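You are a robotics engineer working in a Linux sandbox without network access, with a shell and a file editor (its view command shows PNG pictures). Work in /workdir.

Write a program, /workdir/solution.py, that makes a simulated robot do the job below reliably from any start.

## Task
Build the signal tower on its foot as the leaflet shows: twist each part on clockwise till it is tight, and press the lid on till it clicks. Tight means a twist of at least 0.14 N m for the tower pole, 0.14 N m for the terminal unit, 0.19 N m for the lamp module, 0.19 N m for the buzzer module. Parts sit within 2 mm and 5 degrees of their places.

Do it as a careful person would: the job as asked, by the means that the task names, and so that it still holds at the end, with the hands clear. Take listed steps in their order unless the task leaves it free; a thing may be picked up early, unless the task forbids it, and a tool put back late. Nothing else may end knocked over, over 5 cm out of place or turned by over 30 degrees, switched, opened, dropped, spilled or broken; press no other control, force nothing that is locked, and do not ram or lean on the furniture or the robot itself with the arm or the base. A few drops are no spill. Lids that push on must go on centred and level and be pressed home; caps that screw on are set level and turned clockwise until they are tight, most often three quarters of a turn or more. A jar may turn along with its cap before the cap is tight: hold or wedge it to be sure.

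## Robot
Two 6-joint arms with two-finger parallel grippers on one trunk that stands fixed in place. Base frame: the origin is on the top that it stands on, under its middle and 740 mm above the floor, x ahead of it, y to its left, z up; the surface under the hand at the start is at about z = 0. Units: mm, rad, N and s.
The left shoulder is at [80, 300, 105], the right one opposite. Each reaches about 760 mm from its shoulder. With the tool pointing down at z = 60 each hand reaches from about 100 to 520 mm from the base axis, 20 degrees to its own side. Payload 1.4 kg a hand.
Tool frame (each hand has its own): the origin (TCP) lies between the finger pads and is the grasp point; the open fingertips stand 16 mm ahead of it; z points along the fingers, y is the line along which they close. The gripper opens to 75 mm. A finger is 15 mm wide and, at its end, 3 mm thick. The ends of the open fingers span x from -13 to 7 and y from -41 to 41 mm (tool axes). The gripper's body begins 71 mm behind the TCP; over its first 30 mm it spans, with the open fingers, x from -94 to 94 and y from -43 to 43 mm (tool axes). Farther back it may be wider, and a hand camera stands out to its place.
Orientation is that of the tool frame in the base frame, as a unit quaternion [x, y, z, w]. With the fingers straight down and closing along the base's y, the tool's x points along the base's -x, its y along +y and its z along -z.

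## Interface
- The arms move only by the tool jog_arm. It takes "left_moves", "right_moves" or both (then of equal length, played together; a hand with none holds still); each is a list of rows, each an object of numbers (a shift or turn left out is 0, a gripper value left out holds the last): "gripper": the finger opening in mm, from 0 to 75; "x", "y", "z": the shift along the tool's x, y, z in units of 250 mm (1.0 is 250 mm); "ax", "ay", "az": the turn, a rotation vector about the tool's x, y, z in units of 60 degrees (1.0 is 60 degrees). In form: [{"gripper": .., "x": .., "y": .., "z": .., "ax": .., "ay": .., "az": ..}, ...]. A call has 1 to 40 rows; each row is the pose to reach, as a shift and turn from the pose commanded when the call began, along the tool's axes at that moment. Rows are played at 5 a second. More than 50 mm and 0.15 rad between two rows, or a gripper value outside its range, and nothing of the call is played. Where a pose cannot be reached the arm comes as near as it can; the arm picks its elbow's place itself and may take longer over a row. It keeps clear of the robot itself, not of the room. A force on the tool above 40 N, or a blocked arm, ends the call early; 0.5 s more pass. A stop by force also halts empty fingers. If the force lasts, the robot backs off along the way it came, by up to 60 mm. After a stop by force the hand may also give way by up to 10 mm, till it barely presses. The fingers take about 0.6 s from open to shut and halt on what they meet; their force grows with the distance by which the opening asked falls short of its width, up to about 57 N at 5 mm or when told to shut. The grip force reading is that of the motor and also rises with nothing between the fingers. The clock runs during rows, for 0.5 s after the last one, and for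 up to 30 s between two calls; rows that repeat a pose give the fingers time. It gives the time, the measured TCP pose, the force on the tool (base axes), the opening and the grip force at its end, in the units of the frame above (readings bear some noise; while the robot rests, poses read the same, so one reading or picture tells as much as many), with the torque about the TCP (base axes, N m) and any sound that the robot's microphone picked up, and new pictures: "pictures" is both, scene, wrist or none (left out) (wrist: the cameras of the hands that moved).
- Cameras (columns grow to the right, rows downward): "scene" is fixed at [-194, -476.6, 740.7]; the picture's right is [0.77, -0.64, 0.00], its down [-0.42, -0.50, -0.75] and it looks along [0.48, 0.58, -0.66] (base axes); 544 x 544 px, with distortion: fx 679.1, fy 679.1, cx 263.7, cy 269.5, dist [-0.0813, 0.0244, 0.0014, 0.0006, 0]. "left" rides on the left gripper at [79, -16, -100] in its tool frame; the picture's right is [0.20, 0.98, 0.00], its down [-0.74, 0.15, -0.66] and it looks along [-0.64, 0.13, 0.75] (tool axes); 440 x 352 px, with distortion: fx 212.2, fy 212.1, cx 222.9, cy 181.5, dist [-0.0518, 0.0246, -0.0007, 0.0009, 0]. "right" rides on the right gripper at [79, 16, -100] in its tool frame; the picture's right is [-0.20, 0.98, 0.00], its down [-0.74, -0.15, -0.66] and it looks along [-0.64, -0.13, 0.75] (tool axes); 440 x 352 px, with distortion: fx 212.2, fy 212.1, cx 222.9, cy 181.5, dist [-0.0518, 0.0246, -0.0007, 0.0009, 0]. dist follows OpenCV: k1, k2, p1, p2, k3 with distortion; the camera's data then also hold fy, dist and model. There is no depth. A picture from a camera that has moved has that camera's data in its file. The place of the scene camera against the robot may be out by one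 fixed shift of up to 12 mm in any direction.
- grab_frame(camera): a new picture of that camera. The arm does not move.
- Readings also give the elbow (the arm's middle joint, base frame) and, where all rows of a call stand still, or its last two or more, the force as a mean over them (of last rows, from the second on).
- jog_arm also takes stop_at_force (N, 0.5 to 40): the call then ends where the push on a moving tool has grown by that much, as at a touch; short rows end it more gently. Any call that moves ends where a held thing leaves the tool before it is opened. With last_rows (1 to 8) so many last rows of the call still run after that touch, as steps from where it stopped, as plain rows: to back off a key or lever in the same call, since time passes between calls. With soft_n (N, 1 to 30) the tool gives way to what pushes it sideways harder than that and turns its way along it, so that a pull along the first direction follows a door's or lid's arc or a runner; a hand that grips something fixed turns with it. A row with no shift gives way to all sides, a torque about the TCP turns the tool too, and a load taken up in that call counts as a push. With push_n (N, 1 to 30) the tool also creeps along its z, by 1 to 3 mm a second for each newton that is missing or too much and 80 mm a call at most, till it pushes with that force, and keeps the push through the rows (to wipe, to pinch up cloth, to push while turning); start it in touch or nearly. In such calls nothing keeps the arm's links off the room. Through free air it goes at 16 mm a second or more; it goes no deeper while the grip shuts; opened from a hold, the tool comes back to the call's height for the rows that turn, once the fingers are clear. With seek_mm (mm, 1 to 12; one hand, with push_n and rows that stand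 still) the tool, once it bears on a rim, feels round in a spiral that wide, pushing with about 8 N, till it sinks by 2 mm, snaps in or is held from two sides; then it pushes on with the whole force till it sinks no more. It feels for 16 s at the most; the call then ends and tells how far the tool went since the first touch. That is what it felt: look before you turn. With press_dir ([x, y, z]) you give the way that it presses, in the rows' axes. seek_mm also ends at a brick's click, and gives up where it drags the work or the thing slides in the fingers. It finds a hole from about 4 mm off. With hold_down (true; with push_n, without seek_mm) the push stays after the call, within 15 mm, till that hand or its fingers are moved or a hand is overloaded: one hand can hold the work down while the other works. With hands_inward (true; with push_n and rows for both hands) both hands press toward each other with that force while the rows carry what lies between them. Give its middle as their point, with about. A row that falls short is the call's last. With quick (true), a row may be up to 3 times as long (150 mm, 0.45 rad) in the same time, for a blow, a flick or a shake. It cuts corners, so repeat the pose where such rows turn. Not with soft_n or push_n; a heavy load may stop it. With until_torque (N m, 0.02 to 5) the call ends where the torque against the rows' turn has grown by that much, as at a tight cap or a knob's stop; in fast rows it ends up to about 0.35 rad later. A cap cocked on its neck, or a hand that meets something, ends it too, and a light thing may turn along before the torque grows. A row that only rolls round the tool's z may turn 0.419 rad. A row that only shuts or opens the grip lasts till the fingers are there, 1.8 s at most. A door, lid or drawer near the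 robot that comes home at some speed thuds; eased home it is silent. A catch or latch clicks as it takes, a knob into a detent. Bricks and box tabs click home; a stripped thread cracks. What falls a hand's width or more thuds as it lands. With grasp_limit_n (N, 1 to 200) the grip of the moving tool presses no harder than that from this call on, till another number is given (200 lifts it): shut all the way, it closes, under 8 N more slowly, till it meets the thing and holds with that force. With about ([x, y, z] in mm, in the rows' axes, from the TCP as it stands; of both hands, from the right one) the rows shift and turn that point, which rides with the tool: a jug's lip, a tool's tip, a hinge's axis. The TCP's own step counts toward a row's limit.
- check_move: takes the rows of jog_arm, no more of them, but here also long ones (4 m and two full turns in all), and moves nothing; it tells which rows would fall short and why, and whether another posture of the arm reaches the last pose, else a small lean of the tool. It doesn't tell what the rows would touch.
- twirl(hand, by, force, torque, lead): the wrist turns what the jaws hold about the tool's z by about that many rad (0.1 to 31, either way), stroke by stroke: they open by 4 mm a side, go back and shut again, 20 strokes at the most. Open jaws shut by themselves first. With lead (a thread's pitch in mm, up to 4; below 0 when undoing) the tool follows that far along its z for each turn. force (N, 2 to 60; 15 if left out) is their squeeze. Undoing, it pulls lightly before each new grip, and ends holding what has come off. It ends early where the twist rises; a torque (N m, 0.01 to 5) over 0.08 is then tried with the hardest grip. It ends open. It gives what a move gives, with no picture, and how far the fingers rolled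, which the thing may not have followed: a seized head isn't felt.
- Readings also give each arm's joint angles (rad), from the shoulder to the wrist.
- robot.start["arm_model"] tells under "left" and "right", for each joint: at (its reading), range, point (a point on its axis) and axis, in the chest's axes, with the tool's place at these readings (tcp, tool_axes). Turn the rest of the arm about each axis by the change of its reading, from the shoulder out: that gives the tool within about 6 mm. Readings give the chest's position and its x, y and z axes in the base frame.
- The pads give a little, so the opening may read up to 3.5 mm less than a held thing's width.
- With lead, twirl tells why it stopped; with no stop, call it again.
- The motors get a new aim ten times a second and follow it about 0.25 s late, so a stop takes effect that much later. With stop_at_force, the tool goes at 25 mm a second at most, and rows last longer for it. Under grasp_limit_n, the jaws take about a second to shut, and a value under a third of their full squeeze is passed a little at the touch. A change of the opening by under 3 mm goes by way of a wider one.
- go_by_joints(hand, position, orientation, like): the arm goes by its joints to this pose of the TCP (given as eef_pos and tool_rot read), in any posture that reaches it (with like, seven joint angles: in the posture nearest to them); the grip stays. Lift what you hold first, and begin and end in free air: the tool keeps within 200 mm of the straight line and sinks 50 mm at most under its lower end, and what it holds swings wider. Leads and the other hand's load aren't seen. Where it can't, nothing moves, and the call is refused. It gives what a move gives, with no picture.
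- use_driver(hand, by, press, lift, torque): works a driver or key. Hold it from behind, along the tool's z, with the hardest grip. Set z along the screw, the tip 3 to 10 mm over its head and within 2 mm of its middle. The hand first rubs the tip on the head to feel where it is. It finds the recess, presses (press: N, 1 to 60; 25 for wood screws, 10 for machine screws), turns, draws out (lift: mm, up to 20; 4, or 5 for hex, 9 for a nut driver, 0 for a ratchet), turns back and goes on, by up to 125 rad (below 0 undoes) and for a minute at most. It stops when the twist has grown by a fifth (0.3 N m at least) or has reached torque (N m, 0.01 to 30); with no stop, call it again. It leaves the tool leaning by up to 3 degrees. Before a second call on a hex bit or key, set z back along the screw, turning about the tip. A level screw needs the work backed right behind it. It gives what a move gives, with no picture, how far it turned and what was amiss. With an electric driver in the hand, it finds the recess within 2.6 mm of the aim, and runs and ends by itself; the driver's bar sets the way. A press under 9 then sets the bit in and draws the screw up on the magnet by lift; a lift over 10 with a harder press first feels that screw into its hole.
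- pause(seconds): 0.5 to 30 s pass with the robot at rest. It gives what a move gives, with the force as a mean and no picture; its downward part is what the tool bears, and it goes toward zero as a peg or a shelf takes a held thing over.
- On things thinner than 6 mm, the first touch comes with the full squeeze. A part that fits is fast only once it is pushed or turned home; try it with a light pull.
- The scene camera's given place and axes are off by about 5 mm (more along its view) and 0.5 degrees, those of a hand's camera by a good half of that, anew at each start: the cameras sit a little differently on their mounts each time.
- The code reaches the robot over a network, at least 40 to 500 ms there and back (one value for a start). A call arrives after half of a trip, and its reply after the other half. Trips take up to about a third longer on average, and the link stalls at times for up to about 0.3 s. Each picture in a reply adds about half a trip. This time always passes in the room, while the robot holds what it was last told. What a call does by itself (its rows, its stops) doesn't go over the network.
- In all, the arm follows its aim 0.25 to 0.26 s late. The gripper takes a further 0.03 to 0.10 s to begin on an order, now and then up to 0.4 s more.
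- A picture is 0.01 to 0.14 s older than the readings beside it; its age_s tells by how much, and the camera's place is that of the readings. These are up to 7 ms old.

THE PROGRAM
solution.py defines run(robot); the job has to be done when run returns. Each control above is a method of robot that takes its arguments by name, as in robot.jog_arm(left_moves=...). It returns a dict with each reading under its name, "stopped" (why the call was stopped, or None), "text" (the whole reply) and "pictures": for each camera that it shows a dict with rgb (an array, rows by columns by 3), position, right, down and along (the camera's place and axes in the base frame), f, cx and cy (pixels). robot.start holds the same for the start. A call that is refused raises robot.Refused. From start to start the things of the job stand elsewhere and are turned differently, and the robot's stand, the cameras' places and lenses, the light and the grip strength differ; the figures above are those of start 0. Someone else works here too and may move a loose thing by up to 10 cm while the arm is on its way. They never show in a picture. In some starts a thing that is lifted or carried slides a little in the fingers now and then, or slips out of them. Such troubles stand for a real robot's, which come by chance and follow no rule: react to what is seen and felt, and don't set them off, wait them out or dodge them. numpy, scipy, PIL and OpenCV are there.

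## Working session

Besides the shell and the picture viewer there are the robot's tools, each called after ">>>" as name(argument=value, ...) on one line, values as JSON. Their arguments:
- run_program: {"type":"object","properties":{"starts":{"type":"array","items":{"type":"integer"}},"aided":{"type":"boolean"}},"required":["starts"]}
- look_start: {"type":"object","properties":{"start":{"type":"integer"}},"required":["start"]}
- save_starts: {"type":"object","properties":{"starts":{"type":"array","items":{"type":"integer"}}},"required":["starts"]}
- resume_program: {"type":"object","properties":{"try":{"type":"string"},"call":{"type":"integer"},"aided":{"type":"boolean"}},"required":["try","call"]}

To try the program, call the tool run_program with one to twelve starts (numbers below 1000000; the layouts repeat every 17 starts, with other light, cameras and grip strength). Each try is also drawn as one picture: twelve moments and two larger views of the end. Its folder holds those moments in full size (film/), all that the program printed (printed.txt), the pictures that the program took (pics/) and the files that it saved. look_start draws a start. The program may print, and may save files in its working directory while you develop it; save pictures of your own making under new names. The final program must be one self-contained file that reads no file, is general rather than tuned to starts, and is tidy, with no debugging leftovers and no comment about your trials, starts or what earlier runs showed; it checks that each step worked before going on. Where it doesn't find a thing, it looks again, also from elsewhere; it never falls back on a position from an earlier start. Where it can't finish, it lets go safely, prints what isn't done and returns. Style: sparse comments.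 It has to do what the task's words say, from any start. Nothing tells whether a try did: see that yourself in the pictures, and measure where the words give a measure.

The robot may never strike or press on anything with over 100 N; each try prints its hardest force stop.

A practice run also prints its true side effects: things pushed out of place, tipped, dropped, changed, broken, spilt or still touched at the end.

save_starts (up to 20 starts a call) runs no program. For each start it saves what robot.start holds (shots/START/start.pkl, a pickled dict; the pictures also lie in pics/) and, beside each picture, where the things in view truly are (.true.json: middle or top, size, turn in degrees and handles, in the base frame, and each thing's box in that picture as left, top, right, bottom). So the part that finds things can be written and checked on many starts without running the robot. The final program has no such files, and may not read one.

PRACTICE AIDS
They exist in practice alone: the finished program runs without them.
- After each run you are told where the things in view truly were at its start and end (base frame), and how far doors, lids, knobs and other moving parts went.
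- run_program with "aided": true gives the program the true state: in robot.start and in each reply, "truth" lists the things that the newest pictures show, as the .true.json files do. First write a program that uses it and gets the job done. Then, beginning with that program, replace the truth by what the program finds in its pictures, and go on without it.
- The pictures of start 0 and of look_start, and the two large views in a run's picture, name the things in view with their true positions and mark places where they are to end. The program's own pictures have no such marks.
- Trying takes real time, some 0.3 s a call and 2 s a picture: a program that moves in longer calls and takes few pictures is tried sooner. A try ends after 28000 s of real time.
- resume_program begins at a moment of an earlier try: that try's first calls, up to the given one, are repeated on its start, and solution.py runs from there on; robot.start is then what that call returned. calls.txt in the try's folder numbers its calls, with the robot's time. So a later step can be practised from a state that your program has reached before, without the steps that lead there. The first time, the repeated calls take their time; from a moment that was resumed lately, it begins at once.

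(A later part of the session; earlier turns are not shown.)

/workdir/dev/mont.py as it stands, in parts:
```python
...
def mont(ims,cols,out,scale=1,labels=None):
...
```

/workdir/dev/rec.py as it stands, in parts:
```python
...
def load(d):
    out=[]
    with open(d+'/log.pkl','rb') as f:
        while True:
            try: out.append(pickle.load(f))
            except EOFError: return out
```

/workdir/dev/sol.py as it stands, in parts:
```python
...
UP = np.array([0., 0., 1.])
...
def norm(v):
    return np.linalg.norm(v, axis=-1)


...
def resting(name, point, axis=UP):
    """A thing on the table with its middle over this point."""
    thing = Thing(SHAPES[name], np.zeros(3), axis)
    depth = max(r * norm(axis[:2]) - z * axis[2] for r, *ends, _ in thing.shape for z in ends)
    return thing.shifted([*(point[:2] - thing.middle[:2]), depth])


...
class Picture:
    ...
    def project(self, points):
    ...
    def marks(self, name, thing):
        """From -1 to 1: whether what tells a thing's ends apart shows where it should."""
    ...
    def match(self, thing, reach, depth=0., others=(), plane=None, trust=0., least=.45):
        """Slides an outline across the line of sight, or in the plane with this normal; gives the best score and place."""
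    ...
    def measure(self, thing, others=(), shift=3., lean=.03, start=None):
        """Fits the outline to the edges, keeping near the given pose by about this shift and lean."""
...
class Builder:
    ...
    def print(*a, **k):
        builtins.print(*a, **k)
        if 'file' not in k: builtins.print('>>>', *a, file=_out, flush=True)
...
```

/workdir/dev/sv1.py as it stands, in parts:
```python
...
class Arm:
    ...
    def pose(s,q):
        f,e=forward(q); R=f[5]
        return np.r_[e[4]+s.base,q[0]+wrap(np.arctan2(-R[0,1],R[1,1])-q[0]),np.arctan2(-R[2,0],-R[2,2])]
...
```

```bash
cd /workdir; cat dev/src/3_table.py
```

```text
# ---- The table ----

CELL = 6
CELLS = GRID[::2, ::2]
ROBOT_STRIP, TABLE_SIDE = 140, 430
# The arms refuse to enter these cylinders at their bases: sideways place, radius and height.
KEEP_OUT = [(0, 76, 178), (48, 60, 66), (-48, 60, 66)]
ROOMY, UNSEEN = 28, 1000


def crowding(room):
    """The cost of passing this near to something."""
    return np.exp((14 - np.maximum(room, -10)) / 5)


def distance_field(heights):
    solid = np.arange(0, 460, CELL) < heights[..., None]
    return CELL * (ndimage.distance_transform_edt(~solid) - ndimage.distance_transform_edt(solid)).astype(np.float32)


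def look_up(field, points):
    cells = ((points - CELLS[0, 0]) / CELL).round().astype(int)[..., :field.ndim]
    return field[tuple(np.moveaxis(np.clip(cells, 0, np.array(field.shape) - 1), -1, 0))]


class Table:
    """What is known of the table: the loose parts, the tower, and a height map of everything else."""

    def __init__(self, arms):
        self.arms = arms
        self.fixed = [Thing([(45, 0, 90, None)], [0, 0, 0]), Thing([(28, 0, 600, None)], [-15, 0, 0])]
        self.fixed += [Thing([(65, 0, 150, None)], arm.base) for arm in arms]
        self.keep_out = distance_field(np.max([height * (norm(CELLS - arm.base - [0, aside, 0]) < radius)
                                               for arm in arms for aside, radius, height in KEEP_OUT], 0))
        self.known, self.places, self.sightings, self.doubts = {}, {}, [], []
        self.heights = np.full(CELLS.shape[:2], UNSEEN)
        self.random = np.random.default_rng(0)

    def things(self, but=None):
        return self.fixed + [thing for name, thing in self.known.items() if name != but]

    def calibrate(self, pictures):
        calibrate(self.arms, self.places, self.sightings)
        for picture in pictures:
            picture.aim()

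    def learn(self, pictures):
        """From the first pictures: the table's colour, the errors of the arms, the things and the height map."""
        points = GRID[60:150:3, 144:-144:3]
        for arm in self.arms:
            seen = [p.sample(p.project(points))[p.in_view(points)] for p in pictures if p.arm is arm]
            arm.table_colour = np.log(np.median(np.concatenate(seen), 0) + 12)
        for name in CUES:
            if 'lamp' in name:
                self.spot_lamp(pictures, name)
        self.calibrate(pictures)
        self.refine(pictures, 10)
        self.known, self.places = {}, {}
        self.chart(pictures)
        for name in CUES:
            for thing in self.search(pictures, name)[:1]:
                self.known[name], self.places[name] = thing, thing.origin
                self.chart([], [thing])
        self.refine(pictures, 8)
        self.refine(pictures, 3)
        self.heights[:] = UNSEEN
        self.chart(pictures, self.known.values())

    def candidates(self, pictures, cue, but):
        """Places where the pictures agree on a cue, with the cue's strength."""
        material, height, radius, size = cue
        points = GRID + height * UP
        total, views = np.zeros((2,) + GRID.shape[:2])
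        for picture in pictures:
            near = points + radius * unit((picture.eye - points) * [1, 1, 0])
            weight = picture.in_view(near, self.things(but)) * np.minimum(1, 300 / norm(near - picture.eye)) ** 2
            total += weight * likeness(picture.colour(picture.project(near)))[..., MATERIALS.index(material)]
            views += weight
        agreed = total / (views + .2)
        strength = cv2.GaussianBlur(agreed, None, size / 12) - cv2.GaussianBlur(agreed, None, size / 5)
        peaks = (strength == cv2.dilate(strength, np.ones((9, 9)))) & (strength > .03)
        peaks &= (look_up(self.keep_out, GRID) > 12) & (GRID[..., 0] > -10)
        for thing in self.things(but):
            peaks &= norm((GRID - thing.middle)[..., :2]) > thing.radius + 6
        return sorted(zip(GRID[peaks], strength[peaks]), key=lambda peak: -peak[1])

    def plausible(self, thing):
        """From 0 to 1: a loose thing stands alone in the height map, or has fallen on ground known to be free."""
        ring = thing.middle + rot(2, np.arange(24) * np.pi / 12) @ [thing.radius + 22, 0, 0]
        fallen = thing.axis[2] < .5 and look_up(self.heights, thing.middle) == 0
        return max(fallen, ramp(np.mean((look_up(self.heights, ring) <= 15) | (ring[:, 0] < ROBOT_STRIP)), .4, .9))

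    def agreement(self, pictures, thing, but, reach):
        """Slides a thing over the table to where the pictures agree best with its outline; gives score and place."""
        span = np.arange(-reach, reach + 1, 2.)
        shifts = np.stack(np.meshgrid(span, span, [0]), -1).reshape(-1, 3)
        total, views = np.zeros((len(span), len(span))), .15
        for picture in pictures:
            points, normal, material, share = picture.edges(thing, self.things(but), 5.)
            if share > .45:
                weight = share * min(1, 300 / norm(picture.eye - thing.origin)) ** 2
                scores = picture.response(picture.project(points + shifts[:, None]), normal, material).mean(1)
                total += weight * cv2.dilate(scores.reshape(total.shape), cv2.getStructuringElement(cv2.MORPH_CROSS, (3, 3)))
                views += weight
        total = cv2.GaussianBlur(total, (3, 3), .5) / views
        return total.max(), thing.shifted(shifts[total.argmax()])

    def search(self, pictures, name, fallen=False):
        """The likely poses of a thing, the best first."""
        guesses = [(point, cue, [UP]) for point, cue in self.candidates(pictures, CUES[name], name)[:40]]
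        if fallen:
            guesses += [(point, cue, stances(name)) for point, cue in self.candidates(pictures, FALLEN_CUE, name)
                        if self.plausible(resting(name, point, -UP))][:4]
        found = []
        for point, cue, axes in guesses:
            for thing in filter(self.plausible, (resting(name, point, axis) for axis in axes)):
                score, thing = self.agreement(pictures, thing, name, 18 if fallen else 14)
                doubts = sum(doubted == name and norm((place - thing.middle)[:2]) < 25 for doubted, place in self.doubts)
                if min(other.distance(thing.middle) for other in self.things(name)) > 5:
                    found.append((score * self.plausible(thing) * cue ** .5 * .5 ** doubts, thing))
        found.sort(key=lambda find: -find[0])
        note('search', name, len(found), [(round(float(s), 2), t.origin[:2].round().tolist()) for s, t in found[:3]])
        return [thing for score, thing in found if score > .08]

    def identify(self, pictures, name, poses):
        """Fits each pose to the pictures; gives the one that fits best, or None."""
        others, found = self.things(name), []
        for pose in poses:
            total, views, axes = 0, .15, 1e-3 * pose.axis
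            for picture in pictures:
                score, guess = picture.match(pose, 7, others=others)
                for shift in (3, 2):
                    sighting = score and guess and picture.measure(guess, others, shift, .01 + .04 * shift * norm(pose.axis[:2]))
                    guess = sighting and sighting.fitted
                if guess:
                    weight = min(1, 200 / norm(picture.eye - pose.middle)) ** 3
                    total += weight * (picture.score(guess, others) + .1 * picture.marks(name, guess))
                    views, axes = views + weight, axes + weight * guess.axis
            found.append((total / views * self.plausible(pose) ** .5, pose.headed(axes)))
        note('identify', name, [(round(float(s), 2), t.middle.round().tolist(), t.axis.round(1).tolist()) for s, t in sorted(found, key=lambda f: -f[0])[:3]])
        score, thing = max(found, key=lambda find: find[0], default=(0, None))
        # A pole that stands on the table mirrors it, so its edges are faint.
        return thing if score > .42 or score > .34 and name == 'pole' and thing.origin[2] < 1 else None

    def spot_lamp(self, pictures, name):
        """Lamps show in single pictures, so they can be found before the arms are calibrated."""
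        hits = []
        for picture in pictures:
            for point, _ in self.candidates([picture], CUES[name], name)[:2]:
                score, thing = picture.match(Thing(SHAPES[name], point), 10, .25 * norm(point - picture.eye))
                sighting = score > .4 and picture.measure(thing, shift=20, lean=.05)
                if sighting:
                    hits.append((point, score, sighting))
        if hits:
            points, scores, sightings = zip(*hits)
            points = np.array(points)
            near = norm(points - points[:, None]) < 110
            group = near[(near @ scores).argmax()]
            self.places[name] = points[group].mean(0)
            self.sightings += [(name, sighting) for sighting, member in zip(sightings, group) if member]

    def refine(self, pictures, reach):
        self.known = {name: Thing(SHAPES[name], place) for name, place in self.places.items()}
        self.sightings = []
        for picture in pictures:
            for name, thing in self.known.items():
                score, guess = picture.match(thing, reach, others=self.things(name))
                sighting = score > .25 and picture.measure(guess, self.things(name))
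                if sighting:
                    self.sightings.append((name, sighting))
        self.calibrate(pictures)
        self.known = {name: Thing(SHAPES[name], place) for name, place in self.places.items()}

    def chart(self, pictures, loose=()):
        """A point is free if a camera sees bare table through it; so is all above it."""
        for picture in pictures:
            bare = likeness(np.log(picture.image + 12) - picture.arm.table_colour)[..., -1].astype(np.float32)
            bare = cv2.morphologyEx(cv2.blur(bare, (3, 3)), cv2.MORPH_OPEN, np.ones((17, 17)))
            for z in range(0, 200, 15):
                points = CELLS + z * UP
                free = picture.in_view(points) & (picture.sample(picture.project(points), bare) > .5)
                free &= unit(points - picture.eye)[..., 2] < -.25
                self.heights[free] = np.minimum(self.heights[free], z)
        for thing in loose:
            self.heights[norm((CELLS - thing.middle)[..., :2]) < thing.radius + 14] = 0
        heights, x, y = self.heights.copy(), CELLS[:, 0, 0], CELLS[0, :, 1]
        # Beside the robot the cameras see little: a wall that runs alongside is taken to go on.
        heights[x < ROBOT_STRIP] = (abs(y) > TABLE_SIDE) * heights[x > ROBOT_STRIP].min(0)
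        heights = ndimage.grey_opening(heights, 3)
        heights[:, [0, -1]] = heights[-1] = UNSEEN
        self.field = distance_field(heights)

    def distance(self, points, but=None):
        return np.min([look_up(self.field, points)] + [thing.distance(points) for thing in self.things(but)], 0)

    def hidden(self, point, eyes, but=None):
        """From 0 to 1: how much the view of a point from these eyes is in the way of things."""
        return ramp(self.distance(eyes + np.linspace(0, .8, 9)[:, None, None] * (point - eyes), but).min(0), 22, 0)

    def clearance(self, arm, q, gap, but, load, other_q):
        """How far these postures keep from things and the other arm, and how far above the table."""
        centres, radii = arm.balls(q, gap, load)
        as_read = centres + (forward(q)[1][4] + arm.base - arm.tool(q)[0])[:, None]
        clear = np.minimum(self.distance(centres, but), look_up(self.keep_out, as_read))
        if other_q is not None:
            others, sizes = arm.other.balls(other_q, 75)
            clear = np.minimum(clear, (cdist(centres.reshape(-1, 3), others) - sizes).min(1).reshape(clear.shape) - 20)
        wrist_out = ((centres[:, -6] - arm.base) * rot(2, q[:, 0])[..., 0]).sum(1)
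        barred = [120 * norm(q - posture) for posture in arm.barred]
        return np.min([(clear - radii).min(1), wrist_out, *barred], 0), (centres[..., 2] - radii).min(1)

    def room(self, arm, q, gap, but=None, load=None, alone=False):
        """The room at these postures, joint stops included, with the other arm at home."""
        room = 200 * (np.minimum(q - LOWER, UPPER - q).min(-1) - .02)
        valid = room > 0
        if valid.any():
            clear, height = self.clearance(arm, q[valid], gap, but, load, None if alone else arm.other.home)
            room[valid] = np.min([room[valid], clear, 3 * height], 0)
        return room

    def route(self, arm, goal, gap):
        """Waypoints to a posture, found by bending the direct way until it has room."""
        def room_at(q):
            clear, height = self.clearance(arm, q.reshape(-1, 6), gap, None, arm.held, arm.other.q)
            return np.minimum(clear, height - 20).reshape(q.shape[:-1])

        ends = np.array([arm.q, goal])
        best, at_ends = np.linspace(*ends, 4), room_at(ends)
        along = np.linspace(0, 1, 14)[:, None, None]
        for spread in (0, .15, .3, .3, .45, .45, .3, .3, .2, .2, .12, .12, .06):
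            trials = np.tile(best, (120 if spread else 1, 1, 1))
            noise = self.random.normal(0, spread, (len(trials) - 1, 3, 6))
            trials[1:, 1:3] = np.clip(trials[1:, 1:3] + .7 * (noise[:, :1] + noise[:, 1:]), LOWER + .1, UPPER - .1)
            steps = np.diff(trials, axis=1)
            q = trials[:, None, :-1] + along * steps[:, None]
            room = room_at(q)
            lack = np.maximum(np.minimum(ROOMY, (at_ends + 60 * norm(q[..., None, :] - ends)).min(-1)) - room, 0)
            i = ((norm(steps) * (1 + lack.mean(1) / 10)).sum(1) + lack.max((1, 2)) / 3).argmin()
            best = trials[i]
            if lack[i].max() < 3:
                break
        note('route', spread, room[i].min().round(1), lack[i].max().round(1), at_ends.round(1), norm(steps[i]).sum().round(1), norm(goal - arm.q).round(1))
        if ((lack[i] > 8) & (room[i] < 8)).any():
            raise Mishap('there is no free way')
        return best[1:]

    def free_spots(self, but, count=8):
        points = GRID[75:170:5, 124:-124:5].reshape(-1, 3)
        merit = np.minimum(self.distance(points + 15 * UP, but), 110) - .1 * norm(points - [260, 0, 0])
        spots = []
        while len(spots) < count and merit.max() > 30:
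            spots.append(points[merit.argmax()])
            merit[norm(points - spots[-1]) < 80] = -np.inf
        return spots
```

```bash
cd /workdir; sed -n 1,330p dev/src/4_job.py
```

```text
# ---- The job ----

# In the leaflet's order: height of the seat, way down and turn until home, torque asked for, the height on
# the part that is gripped, this far beyond the TCP, and the height at which a fallen part is gripped.
Part = namedtuple('Part', 'seat travel twist torque hold deep low')
PARTS = {
    'pole': Part(14.4, 4.5, 6 * np.pi, .14, 36, 0, 11),
    'terminal unit': Part(64.4, 4.5, 6 * np.pi, .14, 23, 0, 24),
    'green lamp': Part(100.6, 2, np.pi / 2, .19, 22, 0, 15),
    'amber lamp': Part(136.7, 2, np.pi / 2, .19, 22, 0, 15),
    'red lamp': Part(172.8, 2, np.pi / 2, .19, 22, 0, 15),
    'buzzer': Part(208.9, 2, np.pi / 2, .19, 22, 0, 15),
    'lid': Part(245.2, 1.3, 0, 0, 4.5, 15, 4.5),
}
# Postures as reach, swing, height, heading and tilt.
DRAWN_BACK = (160, 0, 150, 0, 0)
HOMES = [(150, swing, 150, swing, .15) for swing in np.arange(-.4, .55, .1)]
SURVEY = [(150, .2, 150, -.45, 0), (150, .3, 150, .45, 0), (170, .9, 150, 1.45, 0), (280, .9, 150, 1.7, 0), (300, .8, 140, .8, .3),
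          (280, .8, 150, -.2, 0), (250, .5, 190, .6, .55), (200, .5, 190, 1.5, .45)]
SEARCH_POINTS = [(x, y, 0) for x in (330, 140) for y in (0, 180, -180)] + [(x, y, 0) for y in (400, -400) for x in (350, 130)]
TILTS = np.arange(-.56, 1.2, .14)
ABOVE, HOVER, PRESS = 55, 42, 6
# Where a part is tried on its seat, along and across the line of sight.
NUDGES = [(0, 0), (0, 0), (2.5, 0), (-2.5, 0), (5, 0), (-5, 0), (0, 2), (0, -2), (7.5, 0), (-7.5, 0)]
ATTEMPTS = 10

Hold = namedtuple('Hold', 'cost arm grip spin last', defaults=[None])


def cheapest(holds):
    return min(holds, key=lambda hold: hold.cost)


def grip_on(name, tilt, tipped=0., deep=0):
    """A part in tool axes, as held by a hand that is tilted forward; a fallen part is tipped forward."""
    part = PARTS[name]
    hold, deep = part.hold, max(deep, part.deep)
    if tipped:
        fallen = resting(name, (0, 0), rot(1, tipped) @ UP)
        hold, deep = part.low, max(deep, 23 - (fallen.origin + part.low * fallen.axis)[2])
    axis = -np.array([np.sin(tilt + tipped), 0, np.cos(tilt + tipped)])
    return Thing(SHAPES[name], [-3 + .7 * deep * np.sin(tilt), 0, deep] - hold * axis, axis)


def grip_by_ends(name, side, deep):
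    axis = np.array([0, side, 0])
    return Thing(SHAPES[name], [-3, 0, deep] - axis * SHAPES[name][-1][2] / 2, axis)


def by_ends(grip):
    return abs(grip.axis[1]) > .7


def top_freedom(grip):
    """From 0 to 1: how well the other hand gets at the top of a part that is held like this."""
    return 0 if by_ends(grip) else ramp(abs(wrap(np.arctan2(-grip.axis[0], -grip.axis[2]) - .3)), 1.8, 2.4)


def width(grip):
    return grip.height if by_ends(grip) else 2 * grip.radius


def opening(grip):
    return min(width(grip) + 22, 75)


class Builder:
    def __init__(self, robot):
        self.failures = (Mishap, robot.Refused)
        self.arms = [Arm(robot, side) for side in ('left', 'right')]
        self.arms[0].other, self.arms[1].other = self.arms[::-1]
        self.table = Table(self.arms)
        self.known, self.random = None, self.table.random
        self.last_seen = {}
        self.seated = False

    def survey(self):
        def visit(arm, posture, pace=1):
            self.insist('survey', lambda _: arm.move([arm.posture(*posture)], pace), 1)

        for arm in self.arms:
            visit(arm, DRAWN_BACK, .7)
        pictures = []
        for arm in self.arms:
            for view in SURVEY:
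                visit(arm, view)
                pictures.append(arm.look())
            visit(arm, DRAWN_BACK)
        self.table.learn(pictures)
        self.known = self.table.known
        for arm in self.arms:
            clear, _ = self.table.clearance(arm, arm.posture(*np.transpose(HOMES)), 75, None, None, None)
            home = HOMES[np.minimum(clear, 15).argmax()]
            visit(arm, home)
            arm.home = arm.posture(*home)
        note('known', {n: t.origin[:2].round().tolist() for n, t in self.known.items()})

    def go(self, arm, goal, fingers=None):
        arm.move(self.table.route(arm, goal, max(arm.gap, fingers or 0)), fingers=fingers)

    def rest(self, arm):
        if norm(arm.q - arm.home) > .1:
            self.go(arm, arm.home)

    def travel(self, arm, goal, fingers=None):
        """One arm works while the other rests; each may have to make way for the other first."""
        try:
            self.rest(arm.other)
        except Mishap:
            self.rest(arm)
            self.rest(arm.other)
        self.arm = arm
        self.go(arm, goal, fingers)

    # Finding things

    def views(self, point, distance, but):
        """Two pictures of a place, from different sides."""
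        arm = min(self.arms, key=lambda a: norm(a.base - point) - 100 * (a is self.arm))
        q = arm.posture(*self.random.uniform([140, -1.5, 90, -2, -.2], [430, 1.6, 300, 2.4, .7], (4000, 5)).T)
        q = q[self.table.room(arm, q, 75) > ROOMY]
        eye, axes = arm.camera(q)
        ray = unit(point - eye)
        cost = 25 * norm(ray - unit(axes @ [0, -.35, 1])) ** 2 + ray[:, 2] + abs(norm(point - eye) - distance) / 150
        cost += 2 * self.table.hidden(point + 20 * UP, eye, but)
        pictures = []
        for _ in range(2):
            self.travel(arm, q[cost.argmin()], 75)
            pictures.append(arm.look())
            cost += 2 * ramp(norm(ray - ray[cost.argmin()]), .8, .2)
        return pictures

    def find(self, name):
        """Looks around, first where the thing was last, and checks each find from close by."""
        pictures, lost = [], name in self.last_seen
        on_tower = [self.seat(name).shifted(PARTS[name].travel / 2 * UP)] if lost else []
        self.known.update({name: seat for seat in on_tower})
        try:
            for point in self.last_seen.get(name, []) + SEARCH_POINTS:
                pictures += self.views(np.array(point), 280, name)
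                poses = self.table.search(pictures, name, lost)[:1]
                if poses:
                    near = poses[0].middle
                    pictures += self.views(near, 170, name)
                    poses = [pose for pose in self.table.search(pictures, name, lost) if norm(pose.middle - near) < 40][:14]
                thing = self.table.identify(pictures, name, poses + on_tower)
                if thing:
                    break
                self.table.doubts += [(name, pose.middle) for pose in poses[:1]]
            else:
                self.table.doubts.clear()
                raise Mishap('it is nowhere to be seen')
        finally:
            self.known.pop(name, None)
        self.seated = lost and norm(thing.middle - on_tower[0].middle) < 1
        if not self.seated:
            self.known[name] = thing
            if look_up(self.table.heights, thing.middle) and self.table.plausible(thing) == 1:
                self.table.chart(pictures, [thing])

    def lose(self, name, where):
        self.known.pop(name, None)
        near_tower = norm((where - self.seat(name).origin)[:2]) < 50
        self.last_seen[name] = [self.seat(name).origin] * int(near_tower) + [where * [1, 1, 0]]

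    def give_up_place(self, name, why):
        place = self.known[name].middle
        self.table.doubts.append((name, place))
        self.lose(name, place)
        raise Mishap(why)

    # Planning

    def seat(self, name):
        return Thing(SHAPES[name], self.known['foot'].origin + PARTS[name].seat * UP)

    def best_pick(self, name, thing, arm, grip):
        spins = np.linspace(-np.pi, np.pi, 64, endpoint=False)
        q = arm.holding(grip, thing, spins[:, None], [0, 25, ABOVE])
        room = self.table.room(arm, q, opening(grip), name).min(1)
        backward, roll, _ = arm.tool(q[:, 0])[1][:, 2].T
        cost = crowding(room) + .2 * (q[:, 0, 4:] ** 2).sum(1) + .5 * np.maximum(backward, 0) ** 2 + 20 * ramp(abs(roll), .2, .6)
        cost += 4 * np.maximum(*(self.table.hidden(thing.middle, arm.camera(q[:, i])[0], name) for i in (0, -1)))
        cost[(room < 2) | (abs(roll) > .6)] = np.inf
        return Hold(cost.min(), arm, grip, spins[cost.argmin()])

    def best_arc(self, name, arm, grip):
        """The run of headings over which the hand can best turn a part on the tower."""
        seat, twist = self.seat(name), PARTS[name].twist
        bearing = seat.origin - arm.base
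        spins = np.arctan2(bearing[1], bearing[0]) + np.arange(-2.4, 2.4, .06)
        room = self.table.room(arm, arm.holding(grip, seat, spins[:, None], [0, HOVER]), opening(grip), 'foot').min(1)
        options = [Hold(np.inf, arm, grip, 0)]
        for least in (25, 19, 14, 9, 5):
            runs, count = ndimage.label(room > least)
            for run in (spins[runs == i + 1] for i in range(count)):
                span = min(run[-1] - run[0], 1.3 * twist)
                if span >= min(.6, twist):
                    cost = crowding(least) + (.4 * twist + 1) / max(span, 1e-3) * (twist > 0) + 5 * max(np.arccos(-grip.axis[2]) - .8, 0)
                    options.append(Hold(cost, arm, grip, run.mean() + span / 2, run.mean() - span / 2))
        return cheapest(options)

    def shaken(self, holds, shake):
        return [hold._replace(cost=hold.cost + shake * self.random.random()) for hold in holds]

    def plan(self, name, shake):
        """How to pick an upright part up, and where to take it: to the tower or, for another grip, to a free spot."""
        ways = [(arm, grip_on(name, tilt)) for arm in self.arms for tilt in TILTS]
        picks = self.shaken([self.best_pick(name, self.known[name], *way) for way in ways], shake)
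        arcs = [self.best_arc(name, *way) for way in ways]
        pick_cost, arc_cost = (np.array([hold.cost for hold in holds]) for holds in (picks, arcs))
        i = (pick_cost + arc_cost).argmin()
        options = [(pick_cost[i] + arc_cost[i], picks[i], arcs[i], None)]
        if options[0][0] > pick_cost.min() + arc_cost.min() + 4:
            for point in self.table.free_spots(name):
                spot = resting(name, point)
                puts = [self.best_pick(name, spot, *way) for way in ways]
                put_cost = np.array([hold.cost for hold in puts])
                i = (pick_cost + put_cost).argmin()
                options.append((pick_cost[i] + put_cost[i] + (put_cost + arc_cost).min() + 3, picks[i], puts[i], spot))
        cost, pick, place, spot = min(options, key=lambda option: option[0])
        note('plan', name, round(cost, 1), pick.arm.side, np.round([np.arcsin(-pick.grip.axis[0]), pick.cost, pick.spin], 2), np.round([place.cost, place.spin, place.last or 0], 2), spot and spot.origin)
        return (pick, place, spot) if np.isfinite(cost) else None

    def plan_rescue(self, name, shake):
        """How to pick up a part that has fallen or is hemmed in, if possible so that its top stays free."""
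        thing, picks = self.known[name], []
        tipped = np.arccos(thing.axis[2])
        for deep in (0, 10):
            grips = [grip_on(name, tilt, side * tipped, deep) for side in (1, -1) for tilt in TILTS]
            grips += [grip_by_ends(name, side, deep) for side in (1, -1) if abs(thing.axis[2]) < .5]
            for pick in (self.best_pick(name, thing, arm, grip) for arm in self.arms for grip in grips):
                freedom = top_freedom(pick.grip)
                picks.append(pick._replace(cost=pick.cost + .3 * deep + (4 * (1 - freedom) if freedom else 12)))
        pick = cheapest(self.shaken(picks, shake))
        note('rescue', name, pick.arm.side, np.round([np.arctan2(-pick.grip.axis[0], -pick.grip.axis[2]), pick.cost, pick.spin], 2))
        if np.isinf(pick.cost):
            self.give_up_place(name, 'no hand can reach it')
        return pick

    def plan_meeting(self, name):
        """A posture in which the hand offers its part, with the other hand's grip and orientation for taking it."""
        giver, taker, options = self.arm, self.arm.other, []
        for tilt in (0, .3, .6):
            q = self.random.uniform(LOWER, UPPER, (100000, 6))
            q = q[(abs(giver.tool(q)[0] - [270, 0, 260]) < [130, 220, 120]).all(1)]
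            (p, R), grip = giver.tool(q), grip_on(name, tilt)
            facing = R @ frame_about(giver.held.axis).T @ rot(2, self.random.uniform(0, 2 * np.pi, len(q))) @ frame_about(grip.axis)
            p = p + R @ giver.held.origin - facing @ grip.origin
            taking = np.stack([taker.joints(p - back * facing[..., 2], facing) for back in (0, ABOVE)], 1)
            room = self.table.room(taker, taking, opening(grip), alone=True).min(1)
            q, taking, facing, room = (values[room > 10] for values in (q, taking[:, 0], facing, room))
            room = np.minimum(room, self.table.room(giver, q, opening(grip), load=giver.held, alone=True))
            (ours, sizes), (theirs, radii) = giver.balls(q, giver.gap), taker.balls(taking, opening(grip))
            apart = (norm(ours[:, :, None] - theirs[:, None]) - sizes[:, None] - radii).min((1, 2))
            options += zip(crowding(room - 8) + crowding(apart), room, apart, q, [grip] * len(q), facing)
        _, room, apart, *meeting = min(options, key=lambda option: option[0], default=(0, 0, 0))
        note('meeting', len(options), round(room), round(apart))
        if room < 10 or apart < 0:
            raise Mishap('the hands cannot meet')
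        return meeting

    # Picking and carrying

    def check_neighbours(self, name, picture):
        """Another part that has left its place may now be in the way, so it is looked for first."""
        for other in PARTS:
            if other != name and other in self.known and picture.lacks(self.known[other], self.table.things(other)):
                self.lose(other, self.known[other].middle)
                self.insist(other, lambda _: self.find(other), 1)
                raise Mishap(f'the {other} has been moved')

    def locate(self, name, reach):
        """Measures a loose part from close by; it must be within half of this reach from its known place."""
        picture, thing, others = self.arm.look(), self.known[name], self.table.things(name)
        self.check_neighbours(name, picture)
        _, guess = picture.match(thing, reach, others=others, plane=UP, trust=.2)
        score, guess = picture.match(guess, 2, others=others)
        sighting = score > (.17 if name == 'pole' else .25) and picture.measure(guess, others, 1.5, .01 + .1 * norm(thing.axis[:2]))
        note('locate', name, round(float(score), 2), sighting and (sighting.fitted.middle - thing.middle).round(1), sighting and (sighting.fitted.axis - thing.axis).round(2), sighting and round(picture.marks(name, sighting.fitted), 1), truth(self, name))
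        if not sighting:
            self.give_up_place(name, 'it is not where it was')
        found = self.known[name] = thing.headed(sighting.fitted.axis).shifted(sighting.fitted.middle - thing.middle)
        if norm(found.middle - thing.middle) > reach / 2 + 2 or norm(found.axis - thing.axis) > .2:
            raise Mishap('it has been moved')

    def close_on(self, arm, grip):
        """Shuts the fingers, gently at first; tells whether the part is between them."""
        arm.grip(0, 12)
        arm.grip(0)
        return abs(arm.gap - width(grip) + 1) < 4

    def pick(self, name, hold):
        arm, grip = hold.arm, hold.grip
        self.travel(arm, arm.holding(grip, self.known[name], hold.spin, ABOVE), opening(grip))
        self.locate(name, 14)
        arm.move(arm.holding(grip, self.known[name], hold.spin, [ABOVE - 5, 30, 8]), .5)
        self.locate(name, 6)
        arm.reach(arm.holding(grip, self.known[name], hold.spin), 1)
        if not self.close_on(arm, grip):
            self.give_up_place(name, 'the fingers missed it')
        self.take_up(name, arm, self.known.pop(name))
        p, R = arm.tool(arm.q)
        arm.move([arm.joints(p + lift * UP, R) for lift in (15, ABOVE)], .5)

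    def take_up(self, name, arm, part):
        part = part.within(*arm.tool(arm.q))
        self.arm, arm.held = arm, part.shifted([0, -part.middle[1], 0])
        self.follow(name, arm.look())

    def follow(self, name, picture):
        """Keeps track of how the part sits in the fingers."""
        expected = self.arm.held.out_of(*picture.tool)
        _, slid = picture.match(expected.shifted(-12 * expected.axis), 18, plane=picture.tool[1][:, 1])
        fits = [picture.measure(expected, (), 1, .012), picture.measure(slid, (), 1.5, .02)]
        slide = slid.origin - expected.origin
        doubt = .06 + .01 * max(norm(slide[:2]) + .5 * slide[2], 0)
        scores = [picture.score(fit.fitted) - bias if fit else 0 for fit, bias in zip(fits, (0, doubt))]
        part = max(scores) > .2 and fits[np.argmax(scores)].fitted
        note('follow', name, np.round(scores, 2), (slid.origin - expected.origin).round(1), part and (part.middle - expected.middle).round(1), part and np.degrees(part.axis - expected.axis).round(1), self.arm.gap)
        if not part:
            raise Mishap('it has slid in the fingers')
        self.arm.held = part.within(*picture.tool)

    def hand_over(self, name):
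        """The other hand takes the part by its top."""
        giver, taker = self.arm, self.arm.other
        offer, grip, facing = self.plan_meeting(name)
        self.travel(giver, offer)
```

```bash
cd /workdir; sed -n 330,600p dev/src/4_job.py; cat dev/p1.py; ls -la /tmp/p1.pkl
```

```text
        self.travel(giver, offer)
        self.follow(name, giver.look())
        part = giver.held.out_of(*giver.tool(giver.q))
        facing = turn(np.cross(facing @ grip.axis, part.axis)) @ facing

        def taking(*backs):
            return [taker.joints(part.origin - facing @ (grip.origin + back * UP), facing) for back in backs]

        self.go(taker, *taking(ABOVE), opening(grip))
        for backs in ((ABOVE, 40, 25), (10, 0)):
            picture = taker.look()
            score, guess = picture.match(part, 9, trust=.2)
            sighting = score > .3 and picture.measure(guess, (), 3, .02)
            note('offered', round(float(score), 2), sighting and (sighting.fitted.middle - part.middle).round(1), part.middle, truth(self, name), picture=picture, part=part)
            if sighting:
                part = part.shifted(sighting.fitted.middle - part.middle)
            taker.move(taking(*backs), .4)
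        taker.reach(*taking(0), 1.5)
        if not self.close_on(taker, grip):
            raise Mishap('the other hand missed it')
        giver.held, taker.held = None, grip
        giver.release()
        p, R = giver.tool(giver.q)
        giver.move([giver.joints(p - back * R[:, 2], R) for back in (20, 40, ABOVE)], .4)
        self.take_up(name, taker, part)

    def put_down(self, name, spot, spin):
        arm = self.arm
        self.travel(arm, arm.holding(arm.held, spot, spin, ABOVE))
        # A light grip lets a part that hangs lower than thought slide up as it lands.
        arm.grip(0, 10)
        arm.reach(arm.holding(arm.held, spot, spin, 5), 1)
        arm.move([arm.holding(arm.held, spot, spin, -3)], .1)
        grip, arm.held, self.known[name] = arm.held, None, resting(name, spot.middle, spot.axis)
        arm.release()
        arm.move(arm.holding(grip, spot, spin, [20, ABOVE]), .5)

    def put_away(self, name):
        """Puts the held part on a free spot, upright if the grip allows; how it rests there is to be seen anew."""
        for drop in (0, 8, 20):
            spots = [resting(name, point, axis).shifted(drop * UP)
                     for point in self.table.free_spots(name) for axis in np.r_[np.eye(3), -np.eye(3)]]
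            puts = self.shaken([self.best_pick(name, spot, self.arm, self.arm.held) for spot in spots], .5)
            i = np.argmin([put.cost + 5 * (spot.axis[2] < 1) + 3 * (spot.axis[2] == 0) for spot, put in zip(spots, puts)])
            note('put away', name, drop, spots[i].middle, spots[i].axis, round(puts[i].cost, 1))
            if np.isfinite(puts[i].cost):
                self.put_down(name, spots[i], puts[i].spin)
                return self.lose(name, spots[i].middle)
        raise Mishap('there is no place to put it down')

    def fetch(self, name, shake):
        """Picks a part up with a grip that suits the tower; gives the arc for that grip, or None if it sits there already."""
        for _ in range(5):
            if name not in self.known and not self.seated:
                self.find(name)
            if self.seated:
                return None
            plan = self.known[name].axis[2] > .5 and self.plan(name, shake)
            if not plan:
                pick = self.plan_rescue(name, shake)
                self.pick(name, pick)
                if top_freedom(pick.grip):
                    self.hand_over(name)
                self.put_away(name)
                continue
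            pick, place, spot = plan
            self.pick(name, pick)
            if not spot:
                return place
            self.put_down(name, spot, place.spin)
        raise Mishap('no grip suits the tower')

    # At the tower

    def sight_seat(self, name, picture, part, learn=False):
        """Where this picture shows the part's seat on the tower."""
        tower, others = self.known['foot'], [part] + self.table.things('foot')
        score, guess = picture.match(tower, 6 if learn else 3, 5 * learn, others, least=.25)
        sighting = score > .2 and picture.measure(tower, others, 3 if learn else 1, .006, guess)
        if not sighting:
            raise Mishap('the tower is not to be seen')
        if learn:
            self.table.sightings.append(('foot', sighting))
            self.table.calibrate([picture])
            self.known['foot'] = Thing(tower.shape, self.table.places['foot'])
        seen = sighting.seen.out_of(picture.eye, picture.axes)
        note('tower', round(float(score), 2), (seen.origin + PARTS[name].seat * seen.axis - self.seat(name).origin).round(1), np.degrees(seen.axis[:2]).round(1), self.known['foot'].origin.round(1))
        return Thing(SHAPES[name], seen.origin + PARTS[name].seat * seen.axis)

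    def offset(self, name, learn=False):
        """Gives the seat, and the held part's offset from it and lean."""
        picture = self.arm.look()
        self.follow(name, picture)
        seat = self.sight_seat(name, picture, self.arm.held.out_of(*picture.tool), learn)
        if learn:
            self.follow(name, picture)
        part = self.arm.held.out_of(*picture.tool)
        note('offset', (part.origin - seat.origin).round(1), np.degrees(part.axis[:2]).round(1), truth(self, name))
        return seat, part.origin - seat.origin, norm(part.axis[:2])

    def set_on(self, name, arc):
        arm, part = self.arm, PARTS[name]
        low = self.known['foot'].height - part.seat + 7
        self.travel(arm, arm.holding(arm.held, self.seat(name), arc.spin, HOVER))
        seat, _, _ = self.offset(name, True)
        arm.reach(arm.holding(arm.held, seat, arc.spin, low + 10), 2)
        seat, _, _ = self.offset(name, True)
        away = unit((seat.origin - arm.camera(arm.q)[0]) * [1, 1, 0])
        for nudge in np.array(NUDGES) @ [away, np.cross(UP, away)]:
            for _ in range(3):
                arm.reach(arm.holding(arm.held, seat.shifted(nudge), arc.spin, low))
                seat, offset, lean = self.offset(name)
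                if norm((offset - nudge)[:2]) < 1.2 and lean < .02:
                    break
            arm.move(arm.holding(arm.held, seat.shifted(nudge), arc.spin, [part.travel + 2, part.travel - 3]), .1)
            seat, offset, lean = self.offset(name)
            if offset[2] < part.travel + 1.8 and norm((offset - nudge / 2)[:2]) < 3 + norm(nudge) / 2 and lean < .05:
                arm.held = arm.held.shifted(-nudge @ arm.tool(arm.q)[1])
                return seat
        raise Mishap('it does not go on')

    def take_hold(self, name, seat, grip, arc, lift, force):
        """Lets go of the part on the tower and grips it anew at the start of the arc."""
        arm = self.arm
        arm.release()
        y = arm.tool(arm.q)[1][:, 1]
        middle = (arc.spin + arc.last) / 2
        spin = middle + wrap(np.arctan2(-y[0], y[1]) - middle)
        arm.move(arm.holding(grip, seat, np.linspace(spin, arc.spin, 12), lift), 1)
        arm.reach(arm.holding(grip, seat, arc.spin, lift), 1.4)
        arm.grip(0, force)
        if abs(arm.gap - width(grip)) > 4:
            self.seated = False
            self.lose(name, seat.origin)
            raise Mishap('it is not on the tower')

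    def twist(self, name, seat, grip, arc):
        """Turns a seated part clockwise, stroke by stroke, until it is tight."""
        arm, part = self.arm, PARTS[name]
        clutch, tight = 1600 / width(grip), 2 * part.torque + .1
        arm.grip(0, clutch)
        turned, spin = 0, arc.spin
        while turned < part.twist + 8:
            if spin < arc.last + .12:
                self.take_hold(name, seat, grip, arc, part.travel * ramp(turned, part.twist, 0), clutch)
                spin = arc.spin
            quick = turned < part.twist - .6
            stroke = part.twist - .4 - turned if quick and turned else .4
            spins = np.arange(spin, max(arc.last, spin - stroke), -.05)
            path = arm.holding(grip, seat, spins, part.travel * ramp(turned + spin - spins, part.twist, 0) - PRESS)
            firm = arm.move(path[1::2] if quick else path, .8 if quick else .3, until_torque=tight - .1)
            reached = spins[norm((path - arm.q) * [1, 0, 0, 1, 1, 1]).argmin()]
            note('stroke', firm, 'T', arm.torque, 'F', arm.reply[arm.side + '_force'], round(turned + spin - reached, 2), arm.gap, truth(self, name))
            if arm.torque > tight + .15:
                return reached
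            if firm or arm.torque > tight - .15:
                for reached in reached - np.arange(.04, .25, .03):
                    arm.move([arm.holding(grip, seat, reached, -PRESS / 2)], .3)
                    note('  step', 'T', arm.torque, 'F', arm.reply[arm.side + '_force'], round(turned + spin - reached, 2), arm.gap, truth(self, name))
                    if arm.torque > tight:
                        return reached
            turned, spin = turned + max(spin - reached, .1), reached
        self.seated, arm.held = False, grip
        arm.move([arm.holding(grip, seat, spin, HOVER)], .3)
        raise Mishap('it does not get tight')

    def press(self, name, seat, grip, arc):
        arm = self.arm
        for depth in range(6, 40, 5):
            if 'snap' in arm.heard or 'click' in arm.heard:
                break
            arm.move([arm.holding(grip, seat, arc.spin, -depth)], .1)
            note('press', depth, arm.heard, arm.reply[arm.side + '_force'], truth(self, name))
        else:
            raise Mishap('it does not click')
        return arc.spin

    def check_seated(self, name):
        picture = self.arm.look()
        seat = self.sight_seat(name, picture, self.seat(name))
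        score, guess = picture.match(seat, 5)
        sighting = score > .2 and picture.measure(seat, (), 2, .01, guess)
        note('on tower', name, round(float(score), 2), sighting and (sighting.fitted.origin - seat.origin).round(1), truth(self, name))
        if not sighting or (sighting.fitted.origin - seat.origin)[2] > 3.5:
            raise Mishap('it does not sit right on the tower')

    def mount(self, name, shake):
        part, arc = PARTS[name], self.fetch(name, shake)
        if self.seated:
            arc = cheapest(self.shaken([self.best_arc(name, arm, grip_on(name, tilt)) for arm in self.arms for tilt in TILTS], shake))
            self.travel(arc.arm, arc.arm.holding(arc.grip, self.seat(name), arc.spin, HOVER), opening(arc.grip))
            seat, grip = self.sight_seat(name, self.arm.look(), self.seat(name), True), None
        else:
            self.arm.heard = ''
            seat = self.set_on(name, arc)
            grip, self.arm.held, self.seated = self.arm.held, None, True
        if not grip or norm(grip.middle - arc.grip.middle) > 4.5 or norm(grip.axis - arc.grip.axis) > .1:
            grip = arc.grip
            self.take_hold(name, seat, grip, arc, part.travel, 15)
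        spin = (self.twist if part.twist else self.press)(name, seat, grip, arc)
        self.arm.release()
        self.check_seated(name)
        self.arm.move(self.arm.holding(grip, seat, spin, [15, HOVER]), .5)
        rings = [(r, low + part.seat, high + part.seat, look) for r, low, high, look in SHAPES[name]]
        self.known['foot'] = Thing(self.known['foot'].shape[:-1] + rings, self.known['foot'].origin)
        self.seated = False

    # Getting over mishaps

    def back_off(self, arm):
        p, R = arm.tool(arm.q)
        ways = unit(np.array([UP, UP - R[:, 2], -R[:, 2], UP - 2 * R[:, 2]]))
        q = arm.joints(p + np.array([.5, 1])[:, None, None] * HOVER * ways, np.tile(R, (2, 4, 1, 1))).clip(LOWER + .05, UPPER - .05)
        room = np.minimum(*self.table.clearance(arm, np.r_[q[1], [arm.q]], arm.gap, None, arm.held, arm.other.q))
        room[:4] -= 10 * norm(ways - ways[1]) * (R[2, 2] < -.3) + 50 * norm(ways - ways[2]) * bool(arm.other.held)
        if room[:4].max() > min(room[4], 10):
            arm.move(q[:, room[:4].argmax()], .4)

    def get_clear(self, name):
        """Lets go of a part that stands, backs off, and puts a carried part down."""
        for arm in sorted(self.arms, key=lambda a: bool(a.held)):
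            if arm.held:
                arm.grip(0)
            if arm.held and arm.gap < 6:
                arm.held = None
                self.lose(name, arm.tool(arm.q)[0])
            if norm(arm.q - arm.home) > .1:
                if not arm.held:
                    arm.release()
                self.back_off(arm)
            if arm.held:
                self.arm = arm
                self.put_away(name)

    def insist(self, name, step, attempts=ATTEMPTS):
        """Repeats a step, with more and more chance in its plans, till it works; tells whether it did."""
        for attempt in range(attempts):
            try:
                if attempt and name in PARTS:
                    self.get_clear(name)
                step(min(attempt, 3))
                return True
            except self.failures as mishap:
                print(f'{name}: {mishap}')
        return False

    def build(self):
        """Gives the parts that are not on the tower in the end."""
        left = list(PARTS)
        self.survey()
        for name in CUES:
            if name not in self.known:
                self.insist(name, lambda _: self.find(name), 1)
        while 'foot' in self.known and left and self.insist(left[0], lambda shake: self.mount(left[0], shake)):
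            left.pop(0)
        if left:
            self.insist(left[0], lambda _: self.get_clear(left[0]), 3)
        for arm in (self.arm, self.arm.other):
            self.insist(arm.side + ' arm', lambda _: self.rest(arm), 3)
        return left


def run(robot):
    left = Builder(robot).build()
    print('Not done: ' + ', '.join(left) if left else 'The tower is built.')
from fits import *
import re
sol.note=lambda *a,**k: None
cases=[]
for d in sorted(glob.glob('/workdir/runs/0[34]*/notes.txt')):
    run=d.split('/')[-2]
    ev=[(int(l[1:l.index(']')]),eval(l[l.index('[('):])[0]) for l in open(d) if '] identify pole [(' in l]
    if not ev or not glob.glob(f'/workdir/runs/{run}/fits.pkl'): continue
    try: F=[f for f in fits(run,'look') if f['name']=='pole']
    except Exception as e: continue
    for n,(s,mid,ax) in ev:
        P=[f for f in F if n-14<=f['n']<=n][-4:]
        T=[t for f in P[-2:] for t in f['TT'] or [] if t['name']=='tower pole']
        if not T or norm((np.array(T[-1]['centre'])-mid)[:2])>22 or T[-1]['centre'][2]>32: continue
        t=T[-1]; yaw=np.radians(t['yaw'])
        if t['tilt'] in (0,180): axis=UP*(1 if t['tilt']==0 else -1)
        else: axis=None
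        others=[o for m,o in P[-1]['known'].items() if m!='pole']
        cases.append((run,n,[f['p'] for f in P],others,np.array(mid),np.array(ax),t))
for c in cases:
    for p in c[2]: p.lens=dict(p.lens)
pickle.dump(cases,open('/tmp/p1.pkl','wb'))
for c in cases: print(c[0],c[1],len(c[2]),c[4],c[5],{k:c[6][k] for k in c[6] if k not in('name','box','size')})
-rw-r--r-- 1 agent agent 525917833 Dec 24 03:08 /tmp/p1.pkl
```

```bash
cd /workdir/dev; cat fits.py | head -60; cat > p2.py <<'EOF'
from fits import *
sol.note=lambda *a,**k: None
cases=pickle.load(open('/tmp/p1.pkl','rb'))
def sc(pictures,others,name,pose):
    total, views, mk = 0, .15, 0
    for picture in pictures:
        score, guess = picture.match(pose, 7, others=others)
        for shift in (3, 2):
            sighting = score and guess and picture.measure(guess, others, shift, .01 + .04 * shift * norm(pose.axis[:2]))
            guess = sighting and sighting.fitted
        if guess:
            weight = min(1, 200 / norm(picture.eye - pose.middle)) ** 3
            total += weight * picture.score(guess, others); mk += weight*picture.marks(name, guess)
            views += weight
    return total/views, mk/views
for run,n,P,others,mid,ax,t in cases:
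    if t['tilt'] in (0,180):
        true=UP*(1 if t['tilt']==0 else -1)
    else:
        h=np.radians(t['yaw']+90); true=np.array([np.cos(h),np.sin(h),0.])
    a=sc(P,others,'pole',sol.resting('pole',mid,true)); b=sc(P,others,'pole',sol.resting('pole',mid,-true))
    print(run,n,t['tilt'],'found.true %.1f'%(ax@true),'true %.2f %+.2f'%a,' flipped %.2f %+.2f'%b, 'WRONG' if a[0]+.1*a[1]<b[0]+.1*b[1] else '')
EOF
python3 p2.py
```

```text
import sys,glob,pickle; sys.path.insert(0,'/workdir/dev')
import sol; from sol import *; from mont import mont
def fits(pat,kind=None):
    for d in sorted(glob.glob('/workdir/runs/'+pat+'/fits.pkl')):
      with open(d,'rb') as f:
        while True:
            try: k,n,name,pd,T,known,tr,TT=pickle.load(f)
            except EOFError: break
            if kind and k!=kind: continue
            p=Picture.__new__(Picture); p.__dict__=pd; a=Arm.__new__(Arm); a.__dict__=pd['arm']; p.arm=a; p.image=p.lens['rgb'].astype(np.float32)
            yield dict(kind=k,n=n,name=name,p=p,known={n:Thing(*t) for n,t in known.items()},truth=tr,TT=TT,run=d.split('/')[-2],**{n:t and Thing(*t) for n,t in T.items()})
def draw(p,things,sc=2,crop=None,cols=((0,255,255),(255,0,255),(255,255,0))):
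    im=cv2.resize(p.lens['rgb'][:,:,::-1],None,fx=sc,fy=sc,interpolation=cv2.INTER_CUBIC)
    for t,c in zip(things,list(cols)+[(0,255,0)]*10):
        if t is None: continue
        for u in p.project(p.edges(t)[0]): cv2.circle(im,tuple(((u+.5)*sc-.5).round().astype(int)),1 if sc>2 else 0,c,-1)
    if crop: im=im[int(crop[0]*sc):int(crop[1]*sc),int(crop[2]*sc):int(crop[3]*sc)]
    return im[::-1,::-1].copy()
if __name__=='__main__':
    want=list(map(int,sys.argv[3:])); F=[f for f in fits(sys.argv[1],sys.argv[2]) if f['n'] in want]
    if sys.argv[2]=='follow': mont([draw(f['p'],[f['after'],None,f['known']['foot']],2.2,(20,260,130,310)) for f in F],4,'/workdir/dev/v.png',1,[f['n'] for f in F])
    else: mont([draw(f['p'],list(f['known'].values()),1.25) for f in F],3,'/workdir/dev/v.png',1,[f['n'] for f in F])
038_start12 64 90 found.true 1.0 true 0.60 +0.50  flipped 0.49 +0.05 
038_start12 111 0 found.true 1.0 true 0.54 +0.96  flipped 0.48 +0.00 
038_start3 63 90 found.true -1.0 true 0.35 +0.75  flipped 0.46 +0.76 WRONG
039_start30 55 0 found.true 1.0 true 0.53 +0.93  flipped 0.48 -0.04 
039_start35 46 0 found.true 1.0 true 0.44 +0.71  flipped 0.39 +0.00 
039_start36 46 0 found.true 1.0 true 0.45 +0.71  flipped 0.36 -0.11 
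039_start38 46 0 found.true 1.0 true 0.43 -0.40  flipped 0.37 -0.26 
039_start39 46 0 found.true 1.0 true 0.46 +0.80  flipped 0.40 +0.00 
039_start40 54 0 found.true 1.0 true 0.53 +0.79  flipped 0.50 -0.06 
039_start41 46 0 found.true 1.0 true 0.52 +0.71  flipped 0.41 -0.23 
039_start42 55 0 found.true 1.0 true 0.60 +0.95  flipped 0.55 +0.00 
044_start64 65 0 found.true 1.0 true 0.59 +0.95  flipped 0.54 +0.00 
044_start65 70 0 found.true 1.0 true 0.58 +0.90  flipped 0.52 -0.05 
044_start66 73 90 found.true 1.0 true 0.55 +0.92  flipped 0.54 -0.42 
044_start67 68 0 found.true 1.0 true 0.51 +0.89  flipped 0.50 +0.00 
044_start68 78 90 found.true -1.0 true 0.52 -0.01  flipped 0.56 -0.29 WRONG
044_start69 68 90 found.true -1.0 true 0.42 -0.34  flipped 0.38 +0.07 WRONG
044_start69 76 90 found.true 1.0 true 0.35 -0.28  flipped 0.31 -0.01 
044_start69 199 90 found.true 1.0 true 0.48 +0.49  flipped 0.36 -0.26 
044_start69 226 90 found.true 1.0 true 0.40 +0.37  flipped 0.38 +0.05 
044_start70 69 0 found.true 1.0 true 0.46 +0.90  flipped 0.43 -0.09 
044_start71 69 90 found.true -1.0 true 0.42 -0.15  flipped 0.46 +0.07 WRONG
044_start71 656 90 found.true 1.0 true 0.50 +0.80  flipped 0.30 -0.65 
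045_start64 64 0 found.true 1.0 true 0.56 +0.96  flipped 0.51 +0.00 
045_start65 65 0 found.true 1.0 true 0.60 +0.90  flipped 0.52 -0.05 
045_start69 65 90 found.true -1.0 true 0.53 -0.70  flipped 0.61 +0.43 WRONG
045_start69 97 90 found.true 1.0 true 0.44 +0.69  flipped 0.37 -0.07 
045_start69 146 0 found.true 1.0 true 0.58 +0.93  flipped 0.48 +0.00 
045_start70 67 90 found.true 1.0 true 0.52 +0.04  flipped 0.51 -0.43 
045_start70 113 0 found.true 1.0 true 0.36 +0.90  flipped 0.33 +0.00 
045_start71 66 90 found.true -1.0 true 0.42 -0.13  flipped 0.48 -0.07 WRONG
045_start71 174 90 found.true 1.0 true 0.41 +0.91  flipped 0.39 -0.13 
047_start65 93 90 found.true 1.0 true 0.49 +0.91  flipped 0.39 +0.91 
047_start65 134 90 found.true 1.0 true 0.52 +0.94  flipped 0.48 -0.41 
047_start65 177 0 found.true 1.0 true 0.47 +0.96  flipped 0.41 -0.04 
047_start71 65 90 found.true 1.0 true 0.44 +0.95  flipped 0.33 -0.49 
047_start71 119 0 found.true 1.0 true 0.51 +0.74  flipped 0.44 +0.00 
047_start73 69 90 found.true 1.0 true 0.62 +0.72  flipped 0.44 +0.17 
047_start73 95 90 found.true 1.0 true 0.58 +0.75  flipped 0.41 -0.10 
048_start73 72 90 found.true -1.0 true 0.34 -0.02  flipped 0.40 +0.37 WRONG
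048_start75 68 0 found.true 1.0 true 0.50 +0.50  flipped 0.48 +0.09 
048_start77 70 0 found.true 1.0 true 0.45 +0.96  flipped 0.40 -0.04 
048_start79 65 0 found.true 1.0 true 0.43 +0.96  flipped 0.40 +0.00 
049_start73 65 90 found.true 1.0 true 0.43 +0.07  flipped 0.45 +0.20 WRONG
049_start73 91 90 found.true -1.0 true 0.46 -0.47  flipped 0.50 -0.60 WRONG
049_start73 123 90 found.true -1.0 true 0.44 -0.55  flipped 0.50 +0.46 WRONG
049_start73 136 90 found.true -1.0 true 0.55 +0.45  flipped 0.61 -0.33 
049_start73 182 180 found.true -1.0 true 0.55 +0.00  flipped 0.51 +0.95 WRONG
049_start73 360 180 found.true -1.0 true 0.45 +0.00  flipped 0.41 +0.89 WRONG
049_start73 530 180 found.true -1.0 true 0.57 +0.00  flipped 0.52 +0.62 WRONG
049_start73 681 180 found.true -1.0 true 0.43 +0.00  flipped 0.40 +0.68 WRONG
049_start90 74 90 found.true -1.0 true 0.46 -0.92  flipped 0.46 +0.92 WRONG
049_start90 117 0 found.true 1.0 true 0.65 +0.95  flipped 0.68 -0.08 
```

```bash
cd /workdir/dev; rm -f v.png; cat > p3.py <<'EOF'
from fits import *
cases=pickle.load(open('/tmp/p1.pkl','rb'))
ims=[];lab=[]
sel=[c for c in cases if c[6]['tilt']==180]+[c for c in cases if c[6]['tilt']==0][::3][:4]+[c for c in cases if c[6]['tilt']==90][-8:]
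for run,n,P,others,mid,ax,t in sel:
    for p in P[-2:]:
        u,v=p.project(mid).round().astype(int)
        im=cv2.copyMakeBorder(p.lens['rgb'][:,:,::-1],60,60,60,60,cv2.BORDER_CONSTANT)[v+10:v+110,u+10:u+110]
        if im.shape[:2]!=(100,100): im=np.zeros((100,100,3),np.uint8)
        ims.append(cv2.resize(im[::-1,::-1],None,fx=2,fy=2,interpolation=cv2.INTER_CUBIC)); lab.append(f"{run[-2:]}/{n} {t['tilt']}")
mont(ims,8,'/workdir/dev/v.png',1,lab)
EOF
python3 p3.py
```

```text
(no output)
```

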